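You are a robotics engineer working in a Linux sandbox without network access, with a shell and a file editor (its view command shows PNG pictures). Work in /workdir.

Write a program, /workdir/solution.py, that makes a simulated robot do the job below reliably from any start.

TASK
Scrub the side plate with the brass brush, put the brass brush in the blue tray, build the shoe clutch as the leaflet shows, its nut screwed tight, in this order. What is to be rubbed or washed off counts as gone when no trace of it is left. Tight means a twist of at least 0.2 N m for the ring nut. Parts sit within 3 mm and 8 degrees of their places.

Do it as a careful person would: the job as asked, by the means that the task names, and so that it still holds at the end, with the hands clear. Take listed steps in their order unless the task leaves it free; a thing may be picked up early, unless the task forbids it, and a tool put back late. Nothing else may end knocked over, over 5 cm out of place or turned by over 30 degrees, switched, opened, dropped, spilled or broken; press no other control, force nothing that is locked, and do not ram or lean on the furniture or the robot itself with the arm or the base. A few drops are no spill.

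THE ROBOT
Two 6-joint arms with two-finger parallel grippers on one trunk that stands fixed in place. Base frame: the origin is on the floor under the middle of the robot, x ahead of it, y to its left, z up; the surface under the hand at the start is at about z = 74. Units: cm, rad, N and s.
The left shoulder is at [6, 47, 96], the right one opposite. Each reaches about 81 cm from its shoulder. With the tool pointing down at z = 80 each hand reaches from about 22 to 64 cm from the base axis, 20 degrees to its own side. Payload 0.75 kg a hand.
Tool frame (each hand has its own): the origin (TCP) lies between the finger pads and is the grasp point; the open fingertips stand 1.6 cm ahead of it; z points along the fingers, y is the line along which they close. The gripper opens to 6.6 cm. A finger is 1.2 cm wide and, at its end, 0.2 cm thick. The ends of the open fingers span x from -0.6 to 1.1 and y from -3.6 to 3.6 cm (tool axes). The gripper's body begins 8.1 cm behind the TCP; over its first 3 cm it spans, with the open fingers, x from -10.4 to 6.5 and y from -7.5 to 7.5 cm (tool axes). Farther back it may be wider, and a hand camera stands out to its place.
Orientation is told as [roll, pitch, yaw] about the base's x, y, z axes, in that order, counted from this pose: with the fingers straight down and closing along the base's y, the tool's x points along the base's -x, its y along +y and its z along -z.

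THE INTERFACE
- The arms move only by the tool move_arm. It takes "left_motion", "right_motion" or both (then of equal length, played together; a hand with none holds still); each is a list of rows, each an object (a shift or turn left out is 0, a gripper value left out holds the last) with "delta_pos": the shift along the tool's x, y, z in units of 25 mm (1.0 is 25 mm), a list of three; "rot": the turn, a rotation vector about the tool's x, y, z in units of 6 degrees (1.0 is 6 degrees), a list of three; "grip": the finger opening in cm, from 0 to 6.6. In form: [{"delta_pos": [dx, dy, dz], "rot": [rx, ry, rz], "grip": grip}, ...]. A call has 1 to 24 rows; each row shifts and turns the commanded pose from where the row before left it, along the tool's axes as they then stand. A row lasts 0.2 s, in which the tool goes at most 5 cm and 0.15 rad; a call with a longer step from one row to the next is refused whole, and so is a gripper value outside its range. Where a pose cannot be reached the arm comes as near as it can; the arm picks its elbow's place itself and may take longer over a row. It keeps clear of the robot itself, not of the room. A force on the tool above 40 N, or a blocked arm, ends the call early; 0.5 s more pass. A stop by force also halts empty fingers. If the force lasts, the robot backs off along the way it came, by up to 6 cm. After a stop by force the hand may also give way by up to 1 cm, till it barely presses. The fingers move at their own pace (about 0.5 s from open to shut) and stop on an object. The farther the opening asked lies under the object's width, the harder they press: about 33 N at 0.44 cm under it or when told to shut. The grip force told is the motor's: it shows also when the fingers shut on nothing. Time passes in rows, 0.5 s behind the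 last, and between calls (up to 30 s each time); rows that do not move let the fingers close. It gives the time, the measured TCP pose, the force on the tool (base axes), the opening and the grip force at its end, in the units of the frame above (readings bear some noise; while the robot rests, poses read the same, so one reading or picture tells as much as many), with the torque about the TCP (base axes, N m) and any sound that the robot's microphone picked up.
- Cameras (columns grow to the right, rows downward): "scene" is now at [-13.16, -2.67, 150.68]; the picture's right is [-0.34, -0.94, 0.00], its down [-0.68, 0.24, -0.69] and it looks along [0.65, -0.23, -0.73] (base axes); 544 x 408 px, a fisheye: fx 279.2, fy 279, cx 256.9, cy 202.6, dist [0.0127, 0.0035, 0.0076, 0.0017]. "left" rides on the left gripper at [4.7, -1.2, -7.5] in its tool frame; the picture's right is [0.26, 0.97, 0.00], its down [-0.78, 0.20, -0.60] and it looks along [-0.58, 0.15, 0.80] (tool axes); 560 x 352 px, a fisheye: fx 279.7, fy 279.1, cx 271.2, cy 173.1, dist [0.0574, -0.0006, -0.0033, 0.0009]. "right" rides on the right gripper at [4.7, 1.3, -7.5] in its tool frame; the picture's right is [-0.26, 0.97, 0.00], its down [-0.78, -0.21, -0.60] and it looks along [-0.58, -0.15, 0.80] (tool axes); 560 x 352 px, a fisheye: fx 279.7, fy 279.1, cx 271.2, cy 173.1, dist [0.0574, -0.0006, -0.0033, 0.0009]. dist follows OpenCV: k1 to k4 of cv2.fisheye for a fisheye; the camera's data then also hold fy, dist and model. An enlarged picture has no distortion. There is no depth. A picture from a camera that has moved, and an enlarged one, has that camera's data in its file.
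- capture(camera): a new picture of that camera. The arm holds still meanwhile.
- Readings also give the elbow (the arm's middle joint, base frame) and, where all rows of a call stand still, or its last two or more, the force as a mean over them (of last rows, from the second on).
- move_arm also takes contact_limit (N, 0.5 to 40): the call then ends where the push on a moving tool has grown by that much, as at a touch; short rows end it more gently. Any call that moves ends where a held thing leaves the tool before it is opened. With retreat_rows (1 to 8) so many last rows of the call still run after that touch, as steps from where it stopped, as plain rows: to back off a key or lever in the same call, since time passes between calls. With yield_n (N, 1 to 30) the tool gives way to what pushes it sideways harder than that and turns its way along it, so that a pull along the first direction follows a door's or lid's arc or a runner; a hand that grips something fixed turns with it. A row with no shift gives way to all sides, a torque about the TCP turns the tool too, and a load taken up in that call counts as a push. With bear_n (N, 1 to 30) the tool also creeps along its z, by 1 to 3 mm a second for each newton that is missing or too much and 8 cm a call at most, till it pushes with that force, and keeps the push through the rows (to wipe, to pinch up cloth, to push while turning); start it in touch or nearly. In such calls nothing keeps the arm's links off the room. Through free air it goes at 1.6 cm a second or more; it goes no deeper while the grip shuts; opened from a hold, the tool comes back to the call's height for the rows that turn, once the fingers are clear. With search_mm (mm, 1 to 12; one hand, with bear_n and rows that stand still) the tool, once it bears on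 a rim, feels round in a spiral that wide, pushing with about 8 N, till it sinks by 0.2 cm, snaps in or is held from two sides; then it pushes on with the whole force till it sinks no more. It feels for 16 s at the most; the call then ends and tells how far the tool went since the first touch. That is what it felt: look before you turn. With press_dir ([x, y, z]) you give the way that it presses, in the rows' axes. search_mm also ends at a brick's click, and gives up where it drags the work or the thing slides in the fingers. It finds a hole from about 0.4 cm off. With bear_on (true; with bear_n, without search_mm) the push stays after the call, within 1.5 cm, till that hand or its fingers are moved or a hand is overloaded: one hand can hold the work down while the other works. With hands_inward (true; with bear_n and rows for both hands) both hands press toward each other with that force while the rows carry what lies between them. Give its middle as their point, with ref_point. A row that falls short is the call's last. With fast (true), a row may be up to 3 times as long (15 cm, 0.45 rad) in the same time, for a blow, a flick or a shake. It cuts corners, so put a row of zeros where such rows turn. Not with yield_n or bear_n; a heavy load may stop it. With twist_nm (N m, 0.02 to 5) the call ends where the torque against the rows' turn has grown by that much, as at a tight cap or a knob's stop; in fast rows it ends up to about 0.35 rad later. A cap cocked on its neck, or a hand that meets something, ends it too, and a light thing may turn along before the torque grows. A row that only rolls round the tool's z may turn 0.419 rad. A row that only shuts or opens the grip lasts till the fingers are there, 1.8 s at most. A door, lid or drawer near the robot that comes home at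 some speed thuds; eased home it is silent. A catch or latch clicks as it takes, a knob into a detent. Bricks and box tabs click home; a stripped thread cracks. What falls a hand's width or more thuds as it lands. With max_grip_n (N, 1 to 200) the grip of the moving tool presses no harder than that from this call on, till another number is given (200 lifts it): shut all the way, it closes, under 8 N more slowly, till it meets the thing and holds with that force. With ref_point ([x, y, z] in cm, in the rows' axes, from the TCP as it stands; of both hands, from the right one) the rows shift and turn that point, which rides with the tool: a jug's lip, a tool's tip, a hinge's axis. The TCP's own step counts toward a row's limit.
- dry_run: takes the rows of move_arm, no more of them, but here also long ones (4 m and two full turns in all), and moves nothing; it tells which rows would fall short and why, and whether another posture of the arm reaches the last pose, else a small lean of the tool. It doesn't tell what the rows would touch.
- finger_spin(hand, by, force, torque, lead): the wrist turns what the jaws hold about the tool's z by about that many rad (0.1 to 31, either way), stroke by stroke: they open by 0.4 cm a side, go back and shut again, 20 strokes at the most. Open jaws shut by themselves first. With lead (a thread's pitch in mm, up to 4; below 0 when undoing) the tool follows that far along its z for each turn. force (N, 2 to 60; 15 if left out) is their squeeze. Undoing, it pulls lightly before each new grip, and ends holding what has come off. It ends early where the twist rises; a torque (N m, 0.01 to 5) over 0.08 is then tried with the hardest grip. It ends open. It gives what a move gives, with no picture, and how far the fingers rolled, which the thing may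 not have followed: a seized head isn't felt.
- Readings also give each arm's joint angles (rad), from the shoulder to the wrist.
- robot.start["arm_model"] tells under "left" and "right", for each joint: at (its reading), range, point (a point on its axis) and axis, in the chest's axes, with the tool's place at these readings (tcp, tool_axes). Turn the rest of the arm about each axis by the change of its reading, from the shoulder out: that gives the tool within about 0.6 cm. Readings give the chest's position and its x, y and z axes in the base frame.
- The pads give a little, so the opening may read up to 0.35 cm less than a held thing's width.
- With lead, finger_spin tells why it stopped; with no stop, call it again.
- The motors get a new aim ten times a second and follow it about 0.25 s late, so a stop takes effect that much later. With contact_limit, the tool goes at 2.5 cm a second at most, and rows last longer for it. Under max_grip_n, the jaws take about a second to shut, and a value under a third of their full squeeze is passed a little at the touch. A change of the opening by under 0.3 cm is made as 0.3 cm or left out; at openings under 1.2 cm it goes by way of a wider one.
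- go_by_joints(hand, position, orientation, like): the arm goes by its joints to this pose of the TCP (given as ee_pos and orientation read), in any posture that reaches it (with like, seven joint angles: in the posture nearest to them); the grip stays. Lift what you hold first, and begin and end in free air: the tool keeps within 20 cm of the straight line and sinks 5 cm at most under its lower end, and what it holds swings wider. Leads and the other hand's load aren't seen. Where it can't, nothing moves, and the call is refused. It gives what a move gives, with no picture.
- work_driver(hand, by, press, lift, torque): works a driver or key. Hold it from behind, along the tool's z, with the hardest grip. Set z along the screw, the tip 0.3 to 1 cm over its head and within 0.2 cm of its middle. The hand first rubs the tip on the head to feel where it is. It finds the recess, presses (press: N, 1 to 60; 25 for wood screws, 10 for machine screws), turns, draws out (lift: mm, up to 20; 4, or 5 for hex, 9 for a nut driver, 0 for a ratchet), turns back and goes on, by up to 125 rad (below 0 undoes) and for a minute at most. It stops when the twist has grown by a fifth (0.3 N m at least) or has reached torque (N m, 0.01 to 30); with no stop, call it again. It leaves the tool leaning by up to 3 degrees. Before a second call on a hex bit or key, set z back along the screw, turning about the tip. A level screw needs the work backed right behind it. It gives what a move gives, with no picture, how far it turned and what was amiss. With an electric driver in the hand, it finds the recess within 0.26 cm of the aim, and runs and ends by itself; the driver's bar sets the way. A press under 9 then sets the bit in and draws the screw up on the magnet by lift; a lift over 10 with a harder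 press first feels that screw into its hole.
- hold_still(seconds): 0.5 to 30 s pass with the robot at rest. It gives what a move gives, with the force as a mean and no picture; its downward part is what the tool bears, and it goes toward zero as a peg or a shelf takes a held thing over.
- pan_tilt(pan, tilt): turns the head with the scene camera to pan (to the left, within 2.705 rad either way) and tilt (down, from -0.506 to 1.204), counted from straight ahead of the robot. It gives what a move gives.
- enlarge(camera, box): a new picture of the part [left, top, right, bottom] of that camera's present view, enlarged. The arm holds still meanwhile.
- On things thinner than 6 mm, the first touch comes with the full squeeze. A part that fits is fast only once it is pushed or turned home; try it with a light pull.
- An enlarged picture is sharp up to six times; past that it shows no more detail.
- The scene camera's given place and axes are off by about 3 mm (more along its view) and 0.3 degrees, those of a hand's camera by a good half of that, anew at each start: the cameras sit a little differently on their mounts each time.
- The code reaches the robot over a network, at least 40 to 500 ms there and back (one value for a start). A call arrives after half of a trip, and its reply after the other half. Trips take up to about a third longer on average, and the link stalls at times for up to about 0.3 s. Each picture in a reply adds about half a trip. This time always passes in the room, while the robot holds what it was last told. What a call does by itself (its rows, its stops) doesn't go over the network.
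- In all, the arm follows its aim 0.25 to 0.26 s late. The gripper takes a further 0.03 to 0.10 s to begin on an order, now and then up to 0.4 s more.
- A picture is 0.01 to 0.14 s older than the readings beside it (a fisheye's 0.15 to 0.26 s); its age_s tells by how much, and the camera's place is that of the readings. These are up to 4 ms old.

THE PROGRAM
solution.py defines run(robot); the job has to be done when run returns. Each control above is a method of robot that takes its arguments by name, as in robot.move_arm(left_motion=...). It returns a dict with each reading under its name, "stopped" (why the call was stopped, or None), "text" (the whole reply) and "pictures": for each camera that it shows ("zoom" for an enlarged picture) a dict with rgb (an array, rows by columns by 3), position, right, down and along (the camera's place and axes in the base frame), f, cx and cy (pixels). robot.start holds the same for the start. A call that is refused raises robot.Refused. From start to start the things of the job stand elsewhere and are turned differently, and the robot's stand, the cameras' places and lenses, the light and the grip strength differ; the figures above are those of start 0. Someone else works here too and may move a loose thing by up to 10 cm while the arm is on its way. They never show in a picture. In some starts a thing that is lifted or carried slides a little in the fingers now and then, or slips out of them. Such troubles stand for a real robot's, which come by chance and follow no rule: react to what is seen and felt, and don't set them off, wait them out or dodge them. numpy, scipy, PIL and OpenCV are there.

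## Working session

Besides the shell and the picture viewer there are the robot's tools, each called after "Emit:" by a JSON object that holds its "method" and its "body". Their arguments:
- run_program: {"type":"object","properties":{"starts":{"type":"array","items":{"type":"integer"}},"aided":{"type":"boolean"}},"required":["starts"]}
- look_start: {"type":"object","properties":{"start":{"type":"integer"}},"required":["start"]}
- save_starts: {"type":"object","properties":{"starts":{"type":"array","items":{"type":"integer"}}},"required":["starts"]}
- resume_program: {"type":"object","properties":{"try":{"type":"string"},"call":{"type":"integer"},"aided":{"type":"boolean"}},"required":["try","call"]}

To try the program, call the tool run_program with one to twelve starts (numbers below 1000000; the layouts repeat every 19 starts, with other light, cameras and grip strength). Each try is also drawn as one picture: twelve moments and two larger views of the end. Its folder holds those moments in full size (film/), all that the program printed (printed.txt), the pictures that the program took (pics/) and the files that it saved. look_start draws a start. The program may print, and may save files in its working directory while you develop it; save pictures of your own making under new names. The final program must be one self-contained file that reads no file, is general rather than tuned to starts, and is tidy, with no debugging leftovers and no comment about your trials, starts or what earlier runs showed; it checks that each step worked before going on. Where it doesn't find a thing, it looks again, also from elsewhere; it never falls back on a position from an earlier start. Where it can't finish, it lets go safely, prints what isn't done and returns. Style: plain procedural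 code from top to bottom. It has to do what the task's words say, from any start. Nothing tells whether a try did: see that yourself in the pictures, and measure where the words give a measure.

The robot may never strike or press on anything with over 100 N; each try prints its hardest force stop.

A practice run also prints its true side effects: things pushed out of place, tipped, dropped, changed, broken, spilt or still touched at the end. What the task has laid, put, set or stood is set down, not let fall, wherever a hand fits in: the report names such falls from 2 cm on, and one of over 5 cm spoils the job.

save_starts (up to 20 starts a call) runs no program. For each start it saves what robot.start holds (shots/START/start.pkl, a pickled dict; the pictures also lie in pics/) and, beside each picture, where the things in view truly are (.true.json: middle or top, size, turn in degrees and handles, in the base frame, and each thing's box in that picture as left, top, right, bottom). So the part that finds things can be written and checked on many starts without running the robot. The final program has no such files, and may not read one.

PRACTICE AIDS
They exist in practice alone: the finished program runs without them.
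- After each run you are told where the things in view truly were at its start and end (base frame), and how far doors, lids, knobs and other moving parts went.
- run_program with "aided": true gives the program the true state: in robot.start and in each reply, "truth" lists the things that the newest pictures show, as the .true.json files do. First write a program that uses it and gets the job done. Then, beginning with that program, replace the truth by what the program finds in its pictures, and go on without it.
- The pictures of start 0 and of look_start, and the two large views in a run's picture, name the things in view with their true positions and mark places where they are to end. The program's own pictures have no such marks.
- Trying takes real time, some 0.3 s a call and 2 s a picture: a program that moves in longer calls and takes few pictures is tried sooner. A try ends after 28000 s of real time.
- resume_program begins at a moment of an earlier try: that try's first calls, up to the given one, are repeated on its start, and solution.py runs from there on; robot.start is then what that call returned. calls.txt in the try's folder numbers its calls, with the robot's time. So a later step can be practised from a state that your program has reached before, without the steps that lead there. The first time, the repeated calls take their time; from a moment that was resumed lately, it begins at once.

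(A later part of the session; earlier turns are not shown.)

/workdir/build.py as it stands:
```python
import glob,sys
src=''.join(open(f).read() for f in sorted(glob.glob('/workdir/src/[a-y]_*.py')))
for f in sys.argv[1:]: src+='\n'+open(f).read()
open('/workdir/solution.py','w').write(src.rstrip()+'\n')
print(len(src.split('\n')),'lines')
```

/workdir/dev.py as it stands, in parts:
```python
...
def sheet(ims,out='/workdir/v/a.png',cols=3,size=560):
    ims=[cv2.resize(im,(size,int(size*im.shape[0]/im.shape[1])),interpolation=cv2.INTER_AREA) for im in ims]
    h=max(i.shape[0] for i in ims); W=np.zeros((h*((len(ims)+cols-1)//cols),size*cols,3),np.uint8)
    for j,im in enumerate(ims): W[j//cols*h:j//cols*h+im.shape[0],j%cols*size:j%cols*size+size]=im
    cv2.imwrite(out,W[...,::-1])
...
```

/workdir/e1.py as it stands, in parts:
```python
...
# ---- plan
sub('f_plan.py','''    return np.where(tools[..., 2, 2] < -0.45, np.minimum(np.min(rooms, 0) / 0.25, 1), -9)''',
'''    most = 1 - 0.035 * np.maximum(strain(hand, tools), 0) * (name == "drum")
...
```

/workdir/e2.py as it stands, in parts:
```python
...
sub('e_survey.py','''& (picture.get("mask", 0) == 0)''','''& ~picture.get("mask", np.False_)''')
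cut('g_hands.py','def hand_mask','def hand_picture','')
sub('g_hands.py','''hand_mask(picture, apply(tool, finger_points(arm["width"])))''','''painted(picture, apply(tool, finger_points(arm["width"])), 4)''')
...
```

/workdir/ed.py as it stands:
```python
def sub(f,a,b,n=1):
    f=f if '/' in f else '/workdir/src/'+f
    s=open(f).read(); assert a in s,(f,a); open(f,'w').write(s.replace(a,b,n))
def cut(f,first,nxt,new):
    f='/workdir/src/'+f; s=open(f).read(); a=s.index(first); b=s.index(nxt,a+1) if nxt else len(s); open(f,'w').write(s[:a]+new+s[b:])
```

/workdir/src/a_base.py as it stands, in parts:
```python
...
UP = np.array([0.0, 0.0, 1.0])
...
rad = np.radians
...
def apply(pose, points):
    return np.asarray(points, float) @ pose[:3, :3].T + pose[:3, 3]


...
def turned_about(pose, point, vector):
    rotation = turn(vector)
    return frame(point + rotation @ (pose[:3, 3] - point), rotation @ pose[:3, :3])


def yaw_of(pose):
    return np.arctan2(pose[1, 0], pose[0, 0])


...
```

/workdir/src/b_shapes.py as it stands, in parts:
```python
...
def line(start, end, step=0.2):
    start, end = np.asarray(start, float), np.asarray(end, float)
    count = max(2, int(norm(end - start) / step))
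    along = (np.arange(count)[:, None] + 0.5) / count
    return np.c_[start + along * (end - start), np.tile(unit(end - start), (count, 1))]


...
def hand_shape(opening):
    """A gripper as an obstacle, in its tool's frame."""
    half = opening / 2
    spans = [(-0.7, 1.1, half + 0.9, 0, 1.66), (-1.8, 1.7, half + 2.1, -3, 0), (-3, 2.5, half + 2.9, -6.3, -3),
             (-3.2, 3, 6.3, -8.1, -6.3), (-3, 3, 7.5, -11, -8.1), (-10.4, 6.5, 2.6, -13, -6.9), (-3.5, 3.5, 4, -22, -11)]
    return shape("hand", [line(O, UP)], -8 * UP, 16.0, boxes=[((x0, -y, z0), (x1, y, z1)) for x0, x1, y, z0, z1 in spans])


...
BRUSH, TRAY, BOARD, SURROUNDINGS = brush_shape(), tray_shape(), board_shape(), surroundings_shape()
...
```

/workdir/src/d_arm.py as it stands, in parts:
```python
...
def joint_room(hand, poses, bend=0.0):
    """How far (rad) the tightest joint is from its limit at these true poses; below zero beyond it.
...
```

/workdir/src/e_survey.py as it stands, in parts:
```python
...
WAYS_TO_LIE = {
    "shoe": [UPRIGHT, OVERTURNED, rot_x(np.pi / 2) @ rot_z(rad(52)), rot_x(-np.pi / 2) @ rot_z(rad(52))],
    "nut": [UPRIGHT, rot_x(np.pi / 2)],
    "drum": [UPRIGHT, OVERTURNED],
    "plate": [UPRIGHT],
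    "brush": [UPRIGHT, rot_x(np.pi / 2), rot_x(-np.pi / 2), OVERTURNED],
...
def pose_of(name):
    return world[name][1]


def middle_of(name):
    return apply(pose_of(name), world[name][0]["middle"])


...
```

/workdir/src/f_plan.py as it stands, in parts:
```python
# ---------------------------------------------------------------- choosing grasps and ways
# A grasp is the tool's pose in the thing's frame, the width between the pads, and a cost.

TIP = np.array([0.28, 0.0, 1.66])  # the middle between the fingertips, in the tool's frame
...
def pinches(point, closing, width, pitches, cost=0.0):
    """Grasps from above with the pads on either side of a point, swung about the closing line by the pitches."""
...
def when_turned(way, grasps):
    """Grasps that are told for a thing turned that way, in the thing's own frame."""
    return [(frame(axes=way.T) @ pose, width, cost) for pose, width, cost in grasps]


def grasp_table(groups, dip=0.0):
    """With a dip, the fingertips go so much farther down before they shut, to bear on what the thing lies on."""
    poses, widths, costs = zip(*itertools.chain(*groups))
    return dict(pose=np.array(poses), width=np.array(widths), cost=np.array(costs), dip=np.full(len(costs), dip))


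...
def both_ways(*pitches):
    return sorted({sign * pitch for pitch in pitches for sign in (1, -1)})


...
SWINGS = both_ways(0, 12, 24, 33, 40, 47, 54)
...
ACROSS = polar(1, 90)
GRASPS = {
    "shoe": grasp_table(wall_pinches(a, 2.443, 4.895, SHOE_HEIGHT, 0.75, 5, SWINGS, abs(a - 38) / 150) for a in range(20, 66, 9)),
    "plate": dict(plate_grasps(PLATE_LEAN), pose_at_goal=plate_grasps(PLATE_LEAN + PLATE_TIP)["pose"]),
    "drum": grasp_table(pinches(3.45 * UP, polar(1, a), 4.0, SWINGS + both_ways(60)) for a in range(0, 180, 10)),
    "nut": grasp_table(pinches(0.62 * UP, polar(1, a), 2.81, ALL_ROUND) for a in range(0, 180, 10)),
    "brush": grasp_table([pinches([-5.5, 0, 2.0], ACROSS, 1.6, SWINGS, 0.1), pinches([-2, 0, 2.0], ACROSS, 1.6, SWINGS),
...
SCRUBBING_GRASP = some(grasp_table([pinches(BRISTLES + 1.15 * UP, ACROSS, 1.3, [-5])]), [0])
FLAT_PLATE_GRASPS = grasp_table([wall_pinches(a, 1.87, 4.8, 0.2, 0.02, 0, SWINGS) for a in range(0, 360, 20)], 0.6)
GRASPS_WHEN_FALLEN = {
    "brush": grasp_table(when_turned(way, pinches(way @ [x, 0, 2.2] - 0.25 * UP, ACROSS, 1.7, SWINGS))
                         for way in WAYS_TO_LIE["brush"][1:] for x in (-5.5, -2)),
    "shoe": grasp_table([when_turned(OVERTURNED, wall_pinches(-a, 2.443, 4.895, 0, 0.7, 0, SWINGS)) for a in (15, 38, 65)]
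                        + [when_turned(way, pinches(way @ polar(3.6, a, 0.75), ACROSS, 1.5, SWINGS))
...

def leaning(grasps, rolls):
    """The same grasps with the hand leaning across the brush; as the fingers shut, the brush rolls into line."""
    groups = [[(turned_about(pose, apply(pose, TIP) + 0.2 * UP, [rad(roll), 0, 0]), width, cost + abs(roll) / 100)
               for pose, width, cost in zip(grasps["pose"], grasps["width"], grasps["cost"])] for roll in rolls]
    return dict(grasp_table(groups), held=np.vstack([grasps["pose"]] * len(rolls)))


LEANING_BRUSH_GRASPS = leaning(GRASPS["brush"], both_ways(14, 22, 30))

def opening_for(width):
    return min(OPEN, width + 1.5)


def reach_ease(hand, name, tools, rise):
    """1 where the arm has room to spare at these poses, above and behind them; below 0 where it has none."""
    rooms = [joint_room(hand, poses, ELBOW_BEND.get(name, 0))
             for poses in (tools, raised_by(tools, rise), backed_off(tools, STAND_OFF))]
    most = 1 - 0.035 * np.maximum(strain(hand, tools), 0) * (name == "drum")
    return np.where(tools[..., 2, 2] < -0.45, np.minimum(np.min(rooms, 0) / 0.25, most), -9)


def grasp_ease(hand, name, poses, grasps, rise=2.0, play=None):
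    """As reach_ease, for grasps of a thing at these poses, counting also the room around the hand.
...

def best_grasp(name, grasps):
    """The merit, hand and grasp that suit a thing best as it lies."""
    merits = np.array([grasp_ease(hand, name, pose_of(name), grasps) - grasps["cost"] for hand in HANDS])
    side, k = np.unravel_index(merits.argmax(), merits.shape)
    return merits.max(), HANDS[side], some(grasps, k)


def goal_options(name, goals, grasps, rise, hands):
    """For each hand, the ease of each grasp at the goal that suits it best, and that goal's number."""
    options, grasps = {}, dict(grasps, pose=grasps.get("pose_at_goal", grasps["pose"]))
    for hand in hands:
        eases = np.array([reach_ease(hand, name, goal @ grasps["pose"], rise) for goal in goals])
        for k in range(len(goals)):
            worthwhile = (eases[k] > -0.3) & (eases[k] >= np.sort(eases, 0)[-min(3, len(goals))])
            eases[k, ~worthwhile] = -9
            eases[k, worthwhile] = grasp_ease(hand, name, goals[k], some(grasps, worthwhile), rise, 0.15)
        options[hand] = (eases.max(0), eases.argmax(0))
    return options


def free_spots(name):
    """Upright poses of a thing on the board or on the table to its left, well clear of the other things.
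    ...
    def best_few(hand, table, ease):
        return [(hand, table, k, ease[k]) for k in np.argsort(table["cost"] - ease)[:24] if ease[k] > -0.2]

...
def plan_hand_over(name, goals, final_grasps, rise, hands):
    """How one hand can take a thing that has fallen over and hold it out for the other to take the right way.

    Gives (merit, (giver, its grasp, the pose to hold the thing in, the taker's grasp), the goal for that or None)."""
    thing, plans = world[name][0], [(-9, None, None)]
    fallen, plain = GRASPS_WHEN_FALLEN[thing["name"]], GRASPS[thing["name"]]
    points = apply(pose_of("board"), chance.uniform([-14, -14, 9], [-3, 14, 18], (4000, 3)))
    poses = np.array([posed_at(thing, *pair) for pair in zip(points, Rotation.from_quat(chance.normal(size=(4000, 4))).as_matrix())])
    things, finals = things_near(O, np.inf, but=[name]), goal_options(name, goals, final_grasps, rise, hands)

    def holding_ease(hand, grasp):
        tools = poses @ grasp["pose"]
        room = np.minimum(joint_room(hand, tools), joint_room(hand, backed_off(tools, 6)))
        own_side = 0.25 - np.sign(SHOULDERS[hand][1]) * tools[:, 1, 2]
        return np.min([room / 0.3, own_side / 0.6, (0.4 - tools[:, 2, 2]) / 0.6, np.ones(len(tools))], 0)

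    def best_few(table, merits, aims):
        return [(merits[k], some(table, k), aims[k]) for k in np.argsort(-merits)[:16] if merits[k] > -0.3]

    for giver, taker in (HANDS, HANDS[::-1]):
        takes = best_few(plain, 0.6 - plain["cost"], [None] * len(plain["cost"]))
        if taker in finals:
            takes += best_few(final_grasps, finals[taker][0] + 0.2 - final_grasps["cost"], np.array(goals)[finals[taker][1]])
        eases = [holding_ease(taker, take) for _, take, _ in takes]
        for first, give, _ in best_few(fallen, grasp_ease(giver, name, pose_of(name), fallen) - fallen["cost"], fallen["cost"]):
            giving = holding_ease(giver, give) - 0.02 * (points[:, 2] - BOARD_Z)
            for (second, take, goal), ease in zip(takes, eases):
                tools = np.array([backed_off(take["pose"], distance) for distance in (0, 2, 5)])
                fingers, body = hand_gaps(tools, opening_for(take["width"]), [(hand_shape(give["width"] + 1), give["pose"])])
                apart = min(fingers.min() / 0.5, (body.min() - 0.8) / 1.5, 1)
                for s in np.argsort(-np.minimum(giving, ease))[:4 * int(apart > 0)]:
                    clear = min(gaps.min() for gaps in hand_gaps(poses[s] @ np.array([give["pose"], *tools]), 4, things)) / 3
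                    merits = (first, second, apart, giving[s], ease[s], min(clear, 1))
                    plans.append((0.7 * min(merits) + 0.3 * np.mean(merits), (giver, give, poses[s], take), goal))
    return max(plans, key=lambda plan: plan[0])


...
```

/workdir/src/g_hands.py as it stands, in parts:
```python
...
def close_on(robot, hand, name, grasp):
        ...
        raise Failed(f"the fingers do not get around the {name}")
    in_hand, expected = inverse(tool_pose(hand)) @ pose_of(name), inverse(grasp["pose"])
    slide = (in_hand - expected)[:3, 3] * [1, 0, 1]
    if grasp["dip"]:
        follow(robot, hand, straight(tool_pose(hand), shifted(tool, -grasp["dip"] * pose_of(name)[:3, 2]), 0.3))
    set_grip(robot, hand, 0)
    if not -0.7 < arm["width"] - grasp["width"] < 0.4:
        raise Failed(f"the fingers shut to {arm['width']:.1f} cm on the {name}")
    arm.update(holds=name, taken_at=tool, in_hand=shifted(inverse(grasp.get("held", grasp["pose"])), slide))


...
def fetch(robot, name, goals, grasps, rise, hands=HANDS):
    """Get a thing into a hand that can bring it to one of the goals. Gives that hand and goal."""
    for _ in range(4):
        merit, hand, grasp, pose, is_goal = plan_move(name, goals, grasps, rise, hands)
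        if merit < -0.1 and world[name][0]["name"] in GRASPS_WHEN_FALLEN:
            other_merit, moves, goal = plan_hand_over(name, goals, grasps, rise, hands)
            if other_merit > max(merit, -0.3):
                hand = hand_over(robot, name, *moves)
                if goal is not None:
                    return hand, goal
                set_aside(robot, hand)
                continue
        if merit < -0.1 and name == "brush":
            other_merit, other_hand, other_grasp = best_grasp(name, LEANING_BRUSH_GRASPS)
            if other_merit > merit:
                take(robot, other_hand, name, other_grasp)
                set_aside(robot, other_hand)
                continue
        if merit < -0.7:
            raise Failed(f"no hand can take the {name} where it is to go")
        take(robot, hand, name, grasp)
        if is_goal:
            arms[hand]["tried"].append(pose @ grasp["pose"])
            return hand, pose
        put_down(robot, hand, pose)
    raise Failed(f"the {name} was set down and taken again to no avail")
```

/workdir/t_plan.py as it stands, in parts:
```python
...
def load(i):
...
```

```bash
cd /workdir && grep -E "FAILED|plan_|take|set_aside|put_down|survey" /tmp/fake9/log.txt | head -30 | cut -c1-260; grep -E "move" /tmp/fake9/log.txt | sed -n 3,22p | cut -c1-120
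```

```text
[4 6] survey
[4 6]    -> survey {'board': ([48.6, -7.9, 75.2], 0), 'holder': ([54.2, -7.8, 79.2], 0), 'tray': ([55.3, 15.2, 76.1], 0), 'plate': ([38.5, 6.9, 76.7], 0), 'brush': ([64.9, -9.8, 75.6], 10), 'drum': ([50.5, -23.2, 78.1], 1), 'shoe 1': ([36.6, -21.9, 76.0], 1), 
[5 7] plan_move brush 3.0
[5 7]    -> plan_move left merit -4.48 p15>p5 to [36.2   6.92 77.3 ] yaw 0 goal True cpu0.2
[5 7] plan_hand_over brush 3.0
[5 7]    -> plan_hand_over merit -9.00  cpu0.2
[5 7] take right brush
[14 17]    -> take w 1.4 of 1.3 in hand d [-0.27 -0.07 -0.07] r [21.5 -0.  -4.6] cpu0.1
[14 17] set_aside right
[14 17] put_down right
[21 26] plan_move brush 3.0
[21 26] plan_move brush 2.0 1
[21 26]    -> plan_move right merit -1.28 p26>p7 to [39.42 22.6  73.56] yaw -165 goal False cpu0.4
[21 26]    -> plan_move right merit -1.28 p26>p7 to [39.42 22.6  73.56] yaw -165 goal False cpu0.7
[21 26] plan_hand_over brush 3.0
[21 26]    -> plan_hand_over merit -9.00  cpu0.2
[21 26] take right brush
[31 42]    -> take w 1.4 of 1.3 in hand d [ 0.2   0.05 -0.06] r [-13.7   0.   -2.9] cpu0.4
[31 42] set_aside right
[31 42] put_down right
[37 49] plan_move brush 3.0
[37 49] plan_move brush 2.0 1
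[37 49]    -> plan_move right merit -1.27 p41>p6 to [39.42 22.6  73.56] yaw -165 goal False cpu0.4
[37 49]    -> plan_move right merit -1.27 p41>p6 to [39.42 22.6  73.56] yaw -165 goal False cpu0.7
[37 49] plan_hand_over brush 3.0
[37 49]    -> plan_hand_over merit -9.00  cpu0.1
[37 49] take right brush
[47 65]    -> take w 1.4 of 1.3 in hand d [-0.    0.05 -0.01] r [-13.7   0.    2.9] cpu0.4
[47 65] set_aside right
[47 65] put_down right
[2 6]   ! move_arm None 
[2 6]   move r 9 to [ 28. -44.  98.] by [ -3.18 -27.45  -8.33] err [-0.01 -0.19  0.29] dq -4* -20* 5 -5* -8* -5* F [0 0 
[5 7] plan_move brush 3.0
[5 7]    -> plan_move left merit -4.48 p15>p5 to [36.2   6.92 77.3 ] yaw 0 goal True cpu0.2
[6 10]   ! move_arm None 
[6 10]   move r 14 to [ 62.2  -16.09  81.52] by [ 34.21  28.1  -16.77] err [-0.18  0.3  -1.34] dq 5* 30* -16* -0 -0 0 F 
[8 12]   ! move_arm None 
[8 12]   move r 1 to [ 63.2  -15.98  79.45] by [ 1.17 -0.19 -0.73] err [ 0.1  -0.22 -0.03] dq -6* 0 -0 8* 0 0 F [0 0 0] 
[10 14]   ! move_arm None 
[10 14]   move r 2 to [ 64.15 -15.87  77.47] by [ 0.85  0.33 -1.95] err [-0.11 -0.23 -0.06] dq -0 -0 0 -7* 12* -0 F [0 0
[12 15]   ! move_arm None 
[13 17]   ! move_arm None 
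[13 17]   move r 6 to [ 64.03 -16.1   79.9 ] by [0.  0.  2.5] err [0.22 0.09 1.88] dq 0 -30* 0 -0* 12 0 F [0 0 0] w1.40 
[15 19]   ! move_arm None 
[15 19]   move r 2 to [ 64.15 -15.87  80.67] by [-0.11  0.14 -1.12] err [-0.18 -0.07 -1.57] dq 0 25* -0 0 -12* -0 F [0 0
[17 20]   ! move_arm None 
[17 20]   move r 1 to [ 64.15 -15.87  79.37] by [0.18 0.07 0.27] err [ 0.01 -0.11  0.9 ] dq 0 -22* 16* -7* 0 8* F [0 0 0
[18 22]   ! move_arm None 
[18 22]   move r 6 to [ 64.15 -15.87  77.67] by [-0.01  0.11 -2.6 ] err [-0.07  0.06 -0.89] dq 0 21* -13* 6* 0 -0 F [0 0
[19 23]   ! move_arm None 
```

```bash
cd /workdir && cat > t_l9.py <<'EOF'
import sys; sys.argv=['x']
from t_plan import *
load(9)
print({n:middle_of(n).round(1).tolist() for n in world})
S=free_spots('brush'); print(len(S)); 
from collections import Counter
print(Counter(tuple(apply(s,BRUSH['middle'])[:2].round(0)) for s in S))
m,h,g=best_grasp('brush',LEANING_BRUSH_GRASPS); G=grasp_table([[(g['held'],1.3,0)]])
r=reach_ease(h,'brush',S@g['held'],3.0)
for s in np.argsort(-r)[:10]: print(apply(S[s],BRUSH['middle']),np.degrees(yaw_of(S[s])).round(),r[s],grasp_ease(h,'brush',S[s],G),grasp_ease('left','brush',S[s],SCRUBBING_GRASP))
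EOF
python3 t_l9.py; ls shots/9/pics
```

```text
{'board': [48.6, -7.9, 75.2], 'surroundings': [48.6, -7.9, 75.2], 'holder': [54.2, -7.8, 79.2], 'tray': [55.3, 15.2, 76.1], 'plate': [38.5, 6.9, 76.7], 'brush': [64.9, -9.8, 75.6], 'drum': [50.5, -23.2, 78.1], 'shoe 1': [36.6, -21.9, 76.0], 'shoe 2': [34.1, -31.2, 76.0], 'shoe 3': [37.9, -8.6, 76.0], 'nut': [49.8, 2.7, 75.8]}
66
Counter({(np.float64(37.0), np.float64(25.0)): 10, (np.float64(37.0), np.float64(28.0)): 10, (np.float64(40.0), np.float64(25.0)): 10, (np.float64(40.0), np.float64(28.0)): 10, (np.float64(37.0), np.float64(30.0)): 6, (np.float64(40.0), np.float64(30.0)): 6, (np.float64(37.0), np.float64(23.0)): 5, (np.float64(40.0), np.float64(23.0)): 5, (np.float64(42.0), np.float64(25.0)): 2, (np.float64(42.0), np.float64(28.0)): 2})
[37.09 22.65 75.45] -165.0 -1.4882793239198278 [-1.49] [1.]
[37.09 25.15 75.45] -150.0 -1.4894654773199356 [-1.49] [1.]
[39.59 22.65 75.45] -165.0 -1.4896781975856932 [-1.49] [1.]
[39.59 25.15 75.45] -150.0 -1.4908701945014813 [-1.49] [1.]
[37.09 22.65 75.45] 180.0 -1.4915191328114497 [-1.49] [1.]
[37.09 25.15 75.45] -165.0 -1.492133697056326 [-1.49] [1.]
[42.09 25.15 75.45] -150.0 -1.4923590680747867 [-1.49] [1.]
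[39.59 22.65 75.45] 180.0 -1.4927935576262774 [-1.49] [1.]
[37.09 27.65 75.45] -150.0 -1.4932339942373862 [-1.49] [1.]
[39.59 25.15 75.45] -165.0 -1.4934031310540452 [-1.49] [1.]
000_left.json
000_left.png
000_left.true.json
000_right.json
000_right.png
000_right.true.json
000_scene.json
000_scene.png
000_scene.true.json
```

```bash
cd /workdir && python3 -c "
from dev import *
P=[e.get('pic',e) for e in pickle.load(open(sorted(glob.glob('runs/00[67]_start9/log.pkl'))[-1],'rb'))]
sheet([P[1]['rgb']],cols=1,size=900)"
```

```text
(no output)
```

View /workdir/v/a.png

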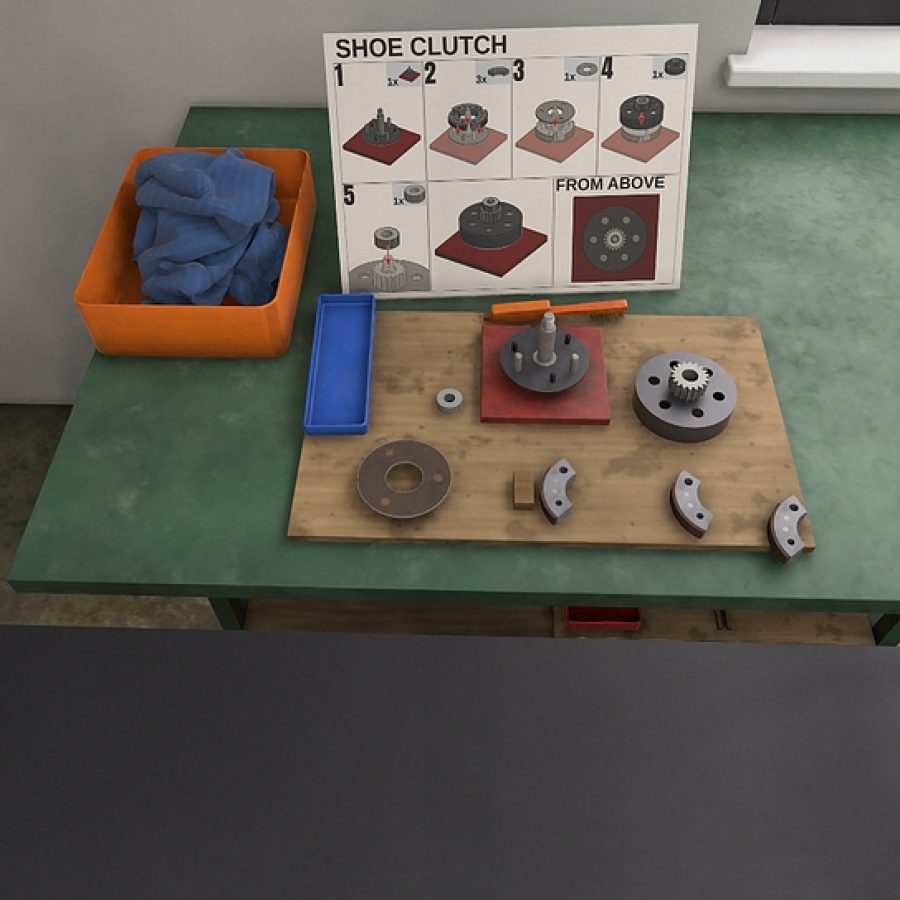

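```bash
cd /workdir && cat > /tmp/e4.py <<'EOF'
from ed import *
cut('f_plan.py','def leaning(','def opening_for','')
cut('f_plan.py','def best_grasp','def goal_options','')
cut('g_hands.py','        if merit < -0.1 and name == "brush":','        if merit < -0.7:','')
sub('f_plan.py','''    return dict(pose=np.array(poses), width=np.array(widths), cost=np.array(costs), dip=np.full(len(costs), dip))
''','''    return dict(pose=np.array(poses), held=np.array(poses), width=np.array(widths), cost=np.array(costs), dip=np.full(len(costs), dip))


def with_leaning(grasps, more, rolls):
    """The grasps, and more with the hand leaning across the brush; as the fingers shut, the brush rolls into line."""
    for roll in rolls:
        poses = np.array([turned_about(pose, apply(pose, TIP) + 0.2 * UP, [rad(roll), 0, 0]) for pose in more["pose"]])
        leaning = dict(more, pose=poses, cost=more["cost"] + abs(roll) / 100)
        grasps = {key: np.concatenate([grasps[key], leaning[key]]) for key in grasps}
    return grasps
''')
sub('f_plan.py','''GRASPS_WHEN_FALLEN = {
    "brush": grasp_table(when_turned(way, pinches(way @ [x, 0, 2.2] - 0.25 * UP, ACROSS, 1.7, SWINGS))
                         for way in WAYS_TO_LIE["brush"][1:] for x in (-5.5, -2)),
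''','''GRASPS_FOR_PASSING = {
    "brush": with_leaning(grasp_table(when_turned(way, pinches(way @ [x, 0, 2.2] - 0.25 * UP, ACROSS, 1.7, SWINGS))
                                      for way in WAYS_TO_LIE["brush"][1:] for x in (-5.5, -2)), GRASPS["brush"], both_ways(0, 14, 22, 30)),
''')
sub('f_plan.py','GRASPS_WHEN_FALLEN[thing','GRASPS_FOR_PASSING[thing')
sub('g_hands.py','GRASPS_WHEN_FALLEN','GRASPS_FOR_PASSING')
sub('f_plan.py','''        tools = poses @ grasp["pose"]
        room = np.minimum(joint_room(hand, tools)''','''        tools = poses @ grasp["held"]
        room = np.minimum(joint_room(hand, tools)''')
sub('f_plan.py','hand_shape(give["width"] + 1), give["pose"])','hand_shape(give["width"] + 1), give["held"])')
sub('f_plan.py','np.array([give["pose"], *tools])','np.array([give["held"], *tools])')
sub('f_plan.py','How one hand can take a thing that has fallen over and hold','How one hand can take a thing that lies on its side or far off, and hold')
sub('f_plan.py','''    fallen, plain = ''','''    gives, plain = ''')
sub('f_plan.py','''best_few(fallen, grasp_ease(giver, name, pose_of(name), fallen) - fallen["cost"], fallen["cost"])''','''best_few(gives, grasp_ease(giver, name, pose_of(name), gives) - gives["cost"], gives["cost"])''')
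sub('f_plan.py','''for k in np.argsort(-merits)[:16] if merits[k] > -0.3]''','''for k in np.argsort(-merits)[:16] if merits[k] > -0.8]''')
sub('g_hands.py','grasp.get("held", grasp["pose"])','grasp["held"]')
sub('g_hands.py','if other_merit > max(merit, -0.3):','if other_merit > max(merit, -0.7):')
sub('f_plan.py',"# A grasp is the tool's pose in the thing's frame, the width between the pads, and a cost.","# A grasp is the tool's pose in the thing's frame before and after it shuts, the width between the pads, and a cost.")
EOF
python3 /tmp/e4.py && python3 build.py log_tail.py && (for i in 9 11; do timeout 280 python3 fake.py $i 2>&1 | tail -3 | cut -c1-200; done > /tmp/fa.txt & for i in 12 2; do timeout 280 python3 fake.py $i 2>&1 | tail -3| cut -c1-200; done > /tmp/fb.txt; wait; cat /tmp/fa.txt /tmp/fb.txt); for i in 9 11 12 2; do grep -E "FAILED|-> plan_|-> take|set_aside|put_down" /tmp/fake$i/log.txt | head -8 | cut -c1-160; done
```

```text
2233 lines
Not sure: the nut is down on the drum, but the twist was not felt to grow enough.
The job is done.
sim 877 calls 516 pics 188 cpu 25 real min 43
Not sure: the nut is down on the drum, but the twist was not felt to grow enough.
The job is done.
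sim 838 calls 492 pics 180 cpu 24 real min 42
Not sure: the nut is down on the drum, but the twist was not felt to grow enough.
The job is done.
sim 834 calls 494 pics 182 cpu 25 real min 41
Not sure: the nut is down on the drum, but the twist was not felt to grow enough.
The job is done.
sim 891 calls 518 pics 187 cpu 28 real min 44
[5 7]    -> plan_move left merit -4.48 p15>p5 to [36.2   6.92 77.3 ] yaw 0 goal True cpu0.2
[5 7]    -> plan_hand_over merit -0.25 right at [37.64  5.81 85.63] goal False cpu0.3
[14 17]    -> take w 1.4 of 1.3 in hand d [ 0.27  0.07 -0.08] r [-21.5   0.   -4.6] cpu0.1
[29 38] set_aside left
[29 38] put_down left
[37 52]    -> plan_move left merit 0.96 p5>p5 to [36.94 25.06 73.56] yaw -150 goal False cpu0.4
[49 68]    -> take w 1.4 of 1.6 in hand d [ 0.  0. -0.] r [0. 0. 0.] cpu0.3
[49 68] put_down left
[5 7]    -> plan_move none cpu0.2
[5 7]    -> plan_hand_over merit 0.87 right at [35.68  7.22 82.59] goal True cpu2.8
[16 19]    -> take w 1.4 of 1.7 in hand d [0. 0. 0.] r [0. 0. 0.] cpu0.1
[138 247] put_down left
[147 261]    -> plan_move right merit 1.19 p40>p40 to [53.3  -1.82 79.1 ] yaw -119 goal True cpu0.3
[156 271]    -> take w 2.35 of 2.6 in hand d [ 0. -0.  0.] r [0. 0. 0.] cpu0.1
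[170 292]    -> plan_move right merit 1.12 p34f>p33f to [53.3  -1.82 79.1 ] yaw 121 goal True cpu0.2
[180 306]    -> take w 2.35 of 2.6 in hand d [-0. -0.  0.] r [0. 0. 0.] cpu0.1
[5 6]    -> plan_move none cpu0.2
[5 6]    -> plan_hand_over merit 0.83 right at [38.84  0.75 82.9 ] goal True cpu2.1
[14 17]    -> take w 1.4 of 1.7 in hand d [ 0.04  0.   -0.  ] r [0. 0. 0.] cpu0.1
[134 247] put_down left
[143 262]    -> plan_move right merit 1.20 p47>p47 to [53.39  3.29 79.1 ] yaw -120 goal True cpu0.3
[152 272]    -> take w 2.35 of 2.6 in hand d [ 0.02 -0.   -0.  ] r [0. 0. 0.] cpu0.2
[168 296]    -> plan_move right merit 0.81 p21>p5 to [ 37.02 -11.68  75.2 ] yaw 45 goal False cpu1.0
[179 307]    -> take w 2.35 of 2.6 in hand d [-0. -0. -0.] r [0. 0. 0.] cpu0.2
[5 7]    -> plan_move none cpu0.2
[5 7]    -> plan_hand_over merit 0.86 right at [34.6   4.43 83.26] goal True cpu2.1
[16 20]    -> take w 1.4 of 1.7 in hand d [-0.  0. -0.] r [0. 0. 0.] cpu0.1
[137 256] put_down left
[146 270]    -> plan_move right merit 1.13 p46>p47 to [53.42  3.46 79.1 ] yaw -120 goal True cpu0.3
[155 281]    -> take w 2.35 of 2.6 in hand d [ 0.02 -0.   -0.  ] r [0. 0. 0.] cpu0.1
[171 304]    -> plan_move right merit 0.92 p41>p40 to [53.42  3.46 79.1 ] yaw 120 goal True cpu1.1
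[182 317]    -> take w 2.35 of 2.6 in hand d [-0. -0.  0.] r [0. 0. 0.] cpu0.1
```

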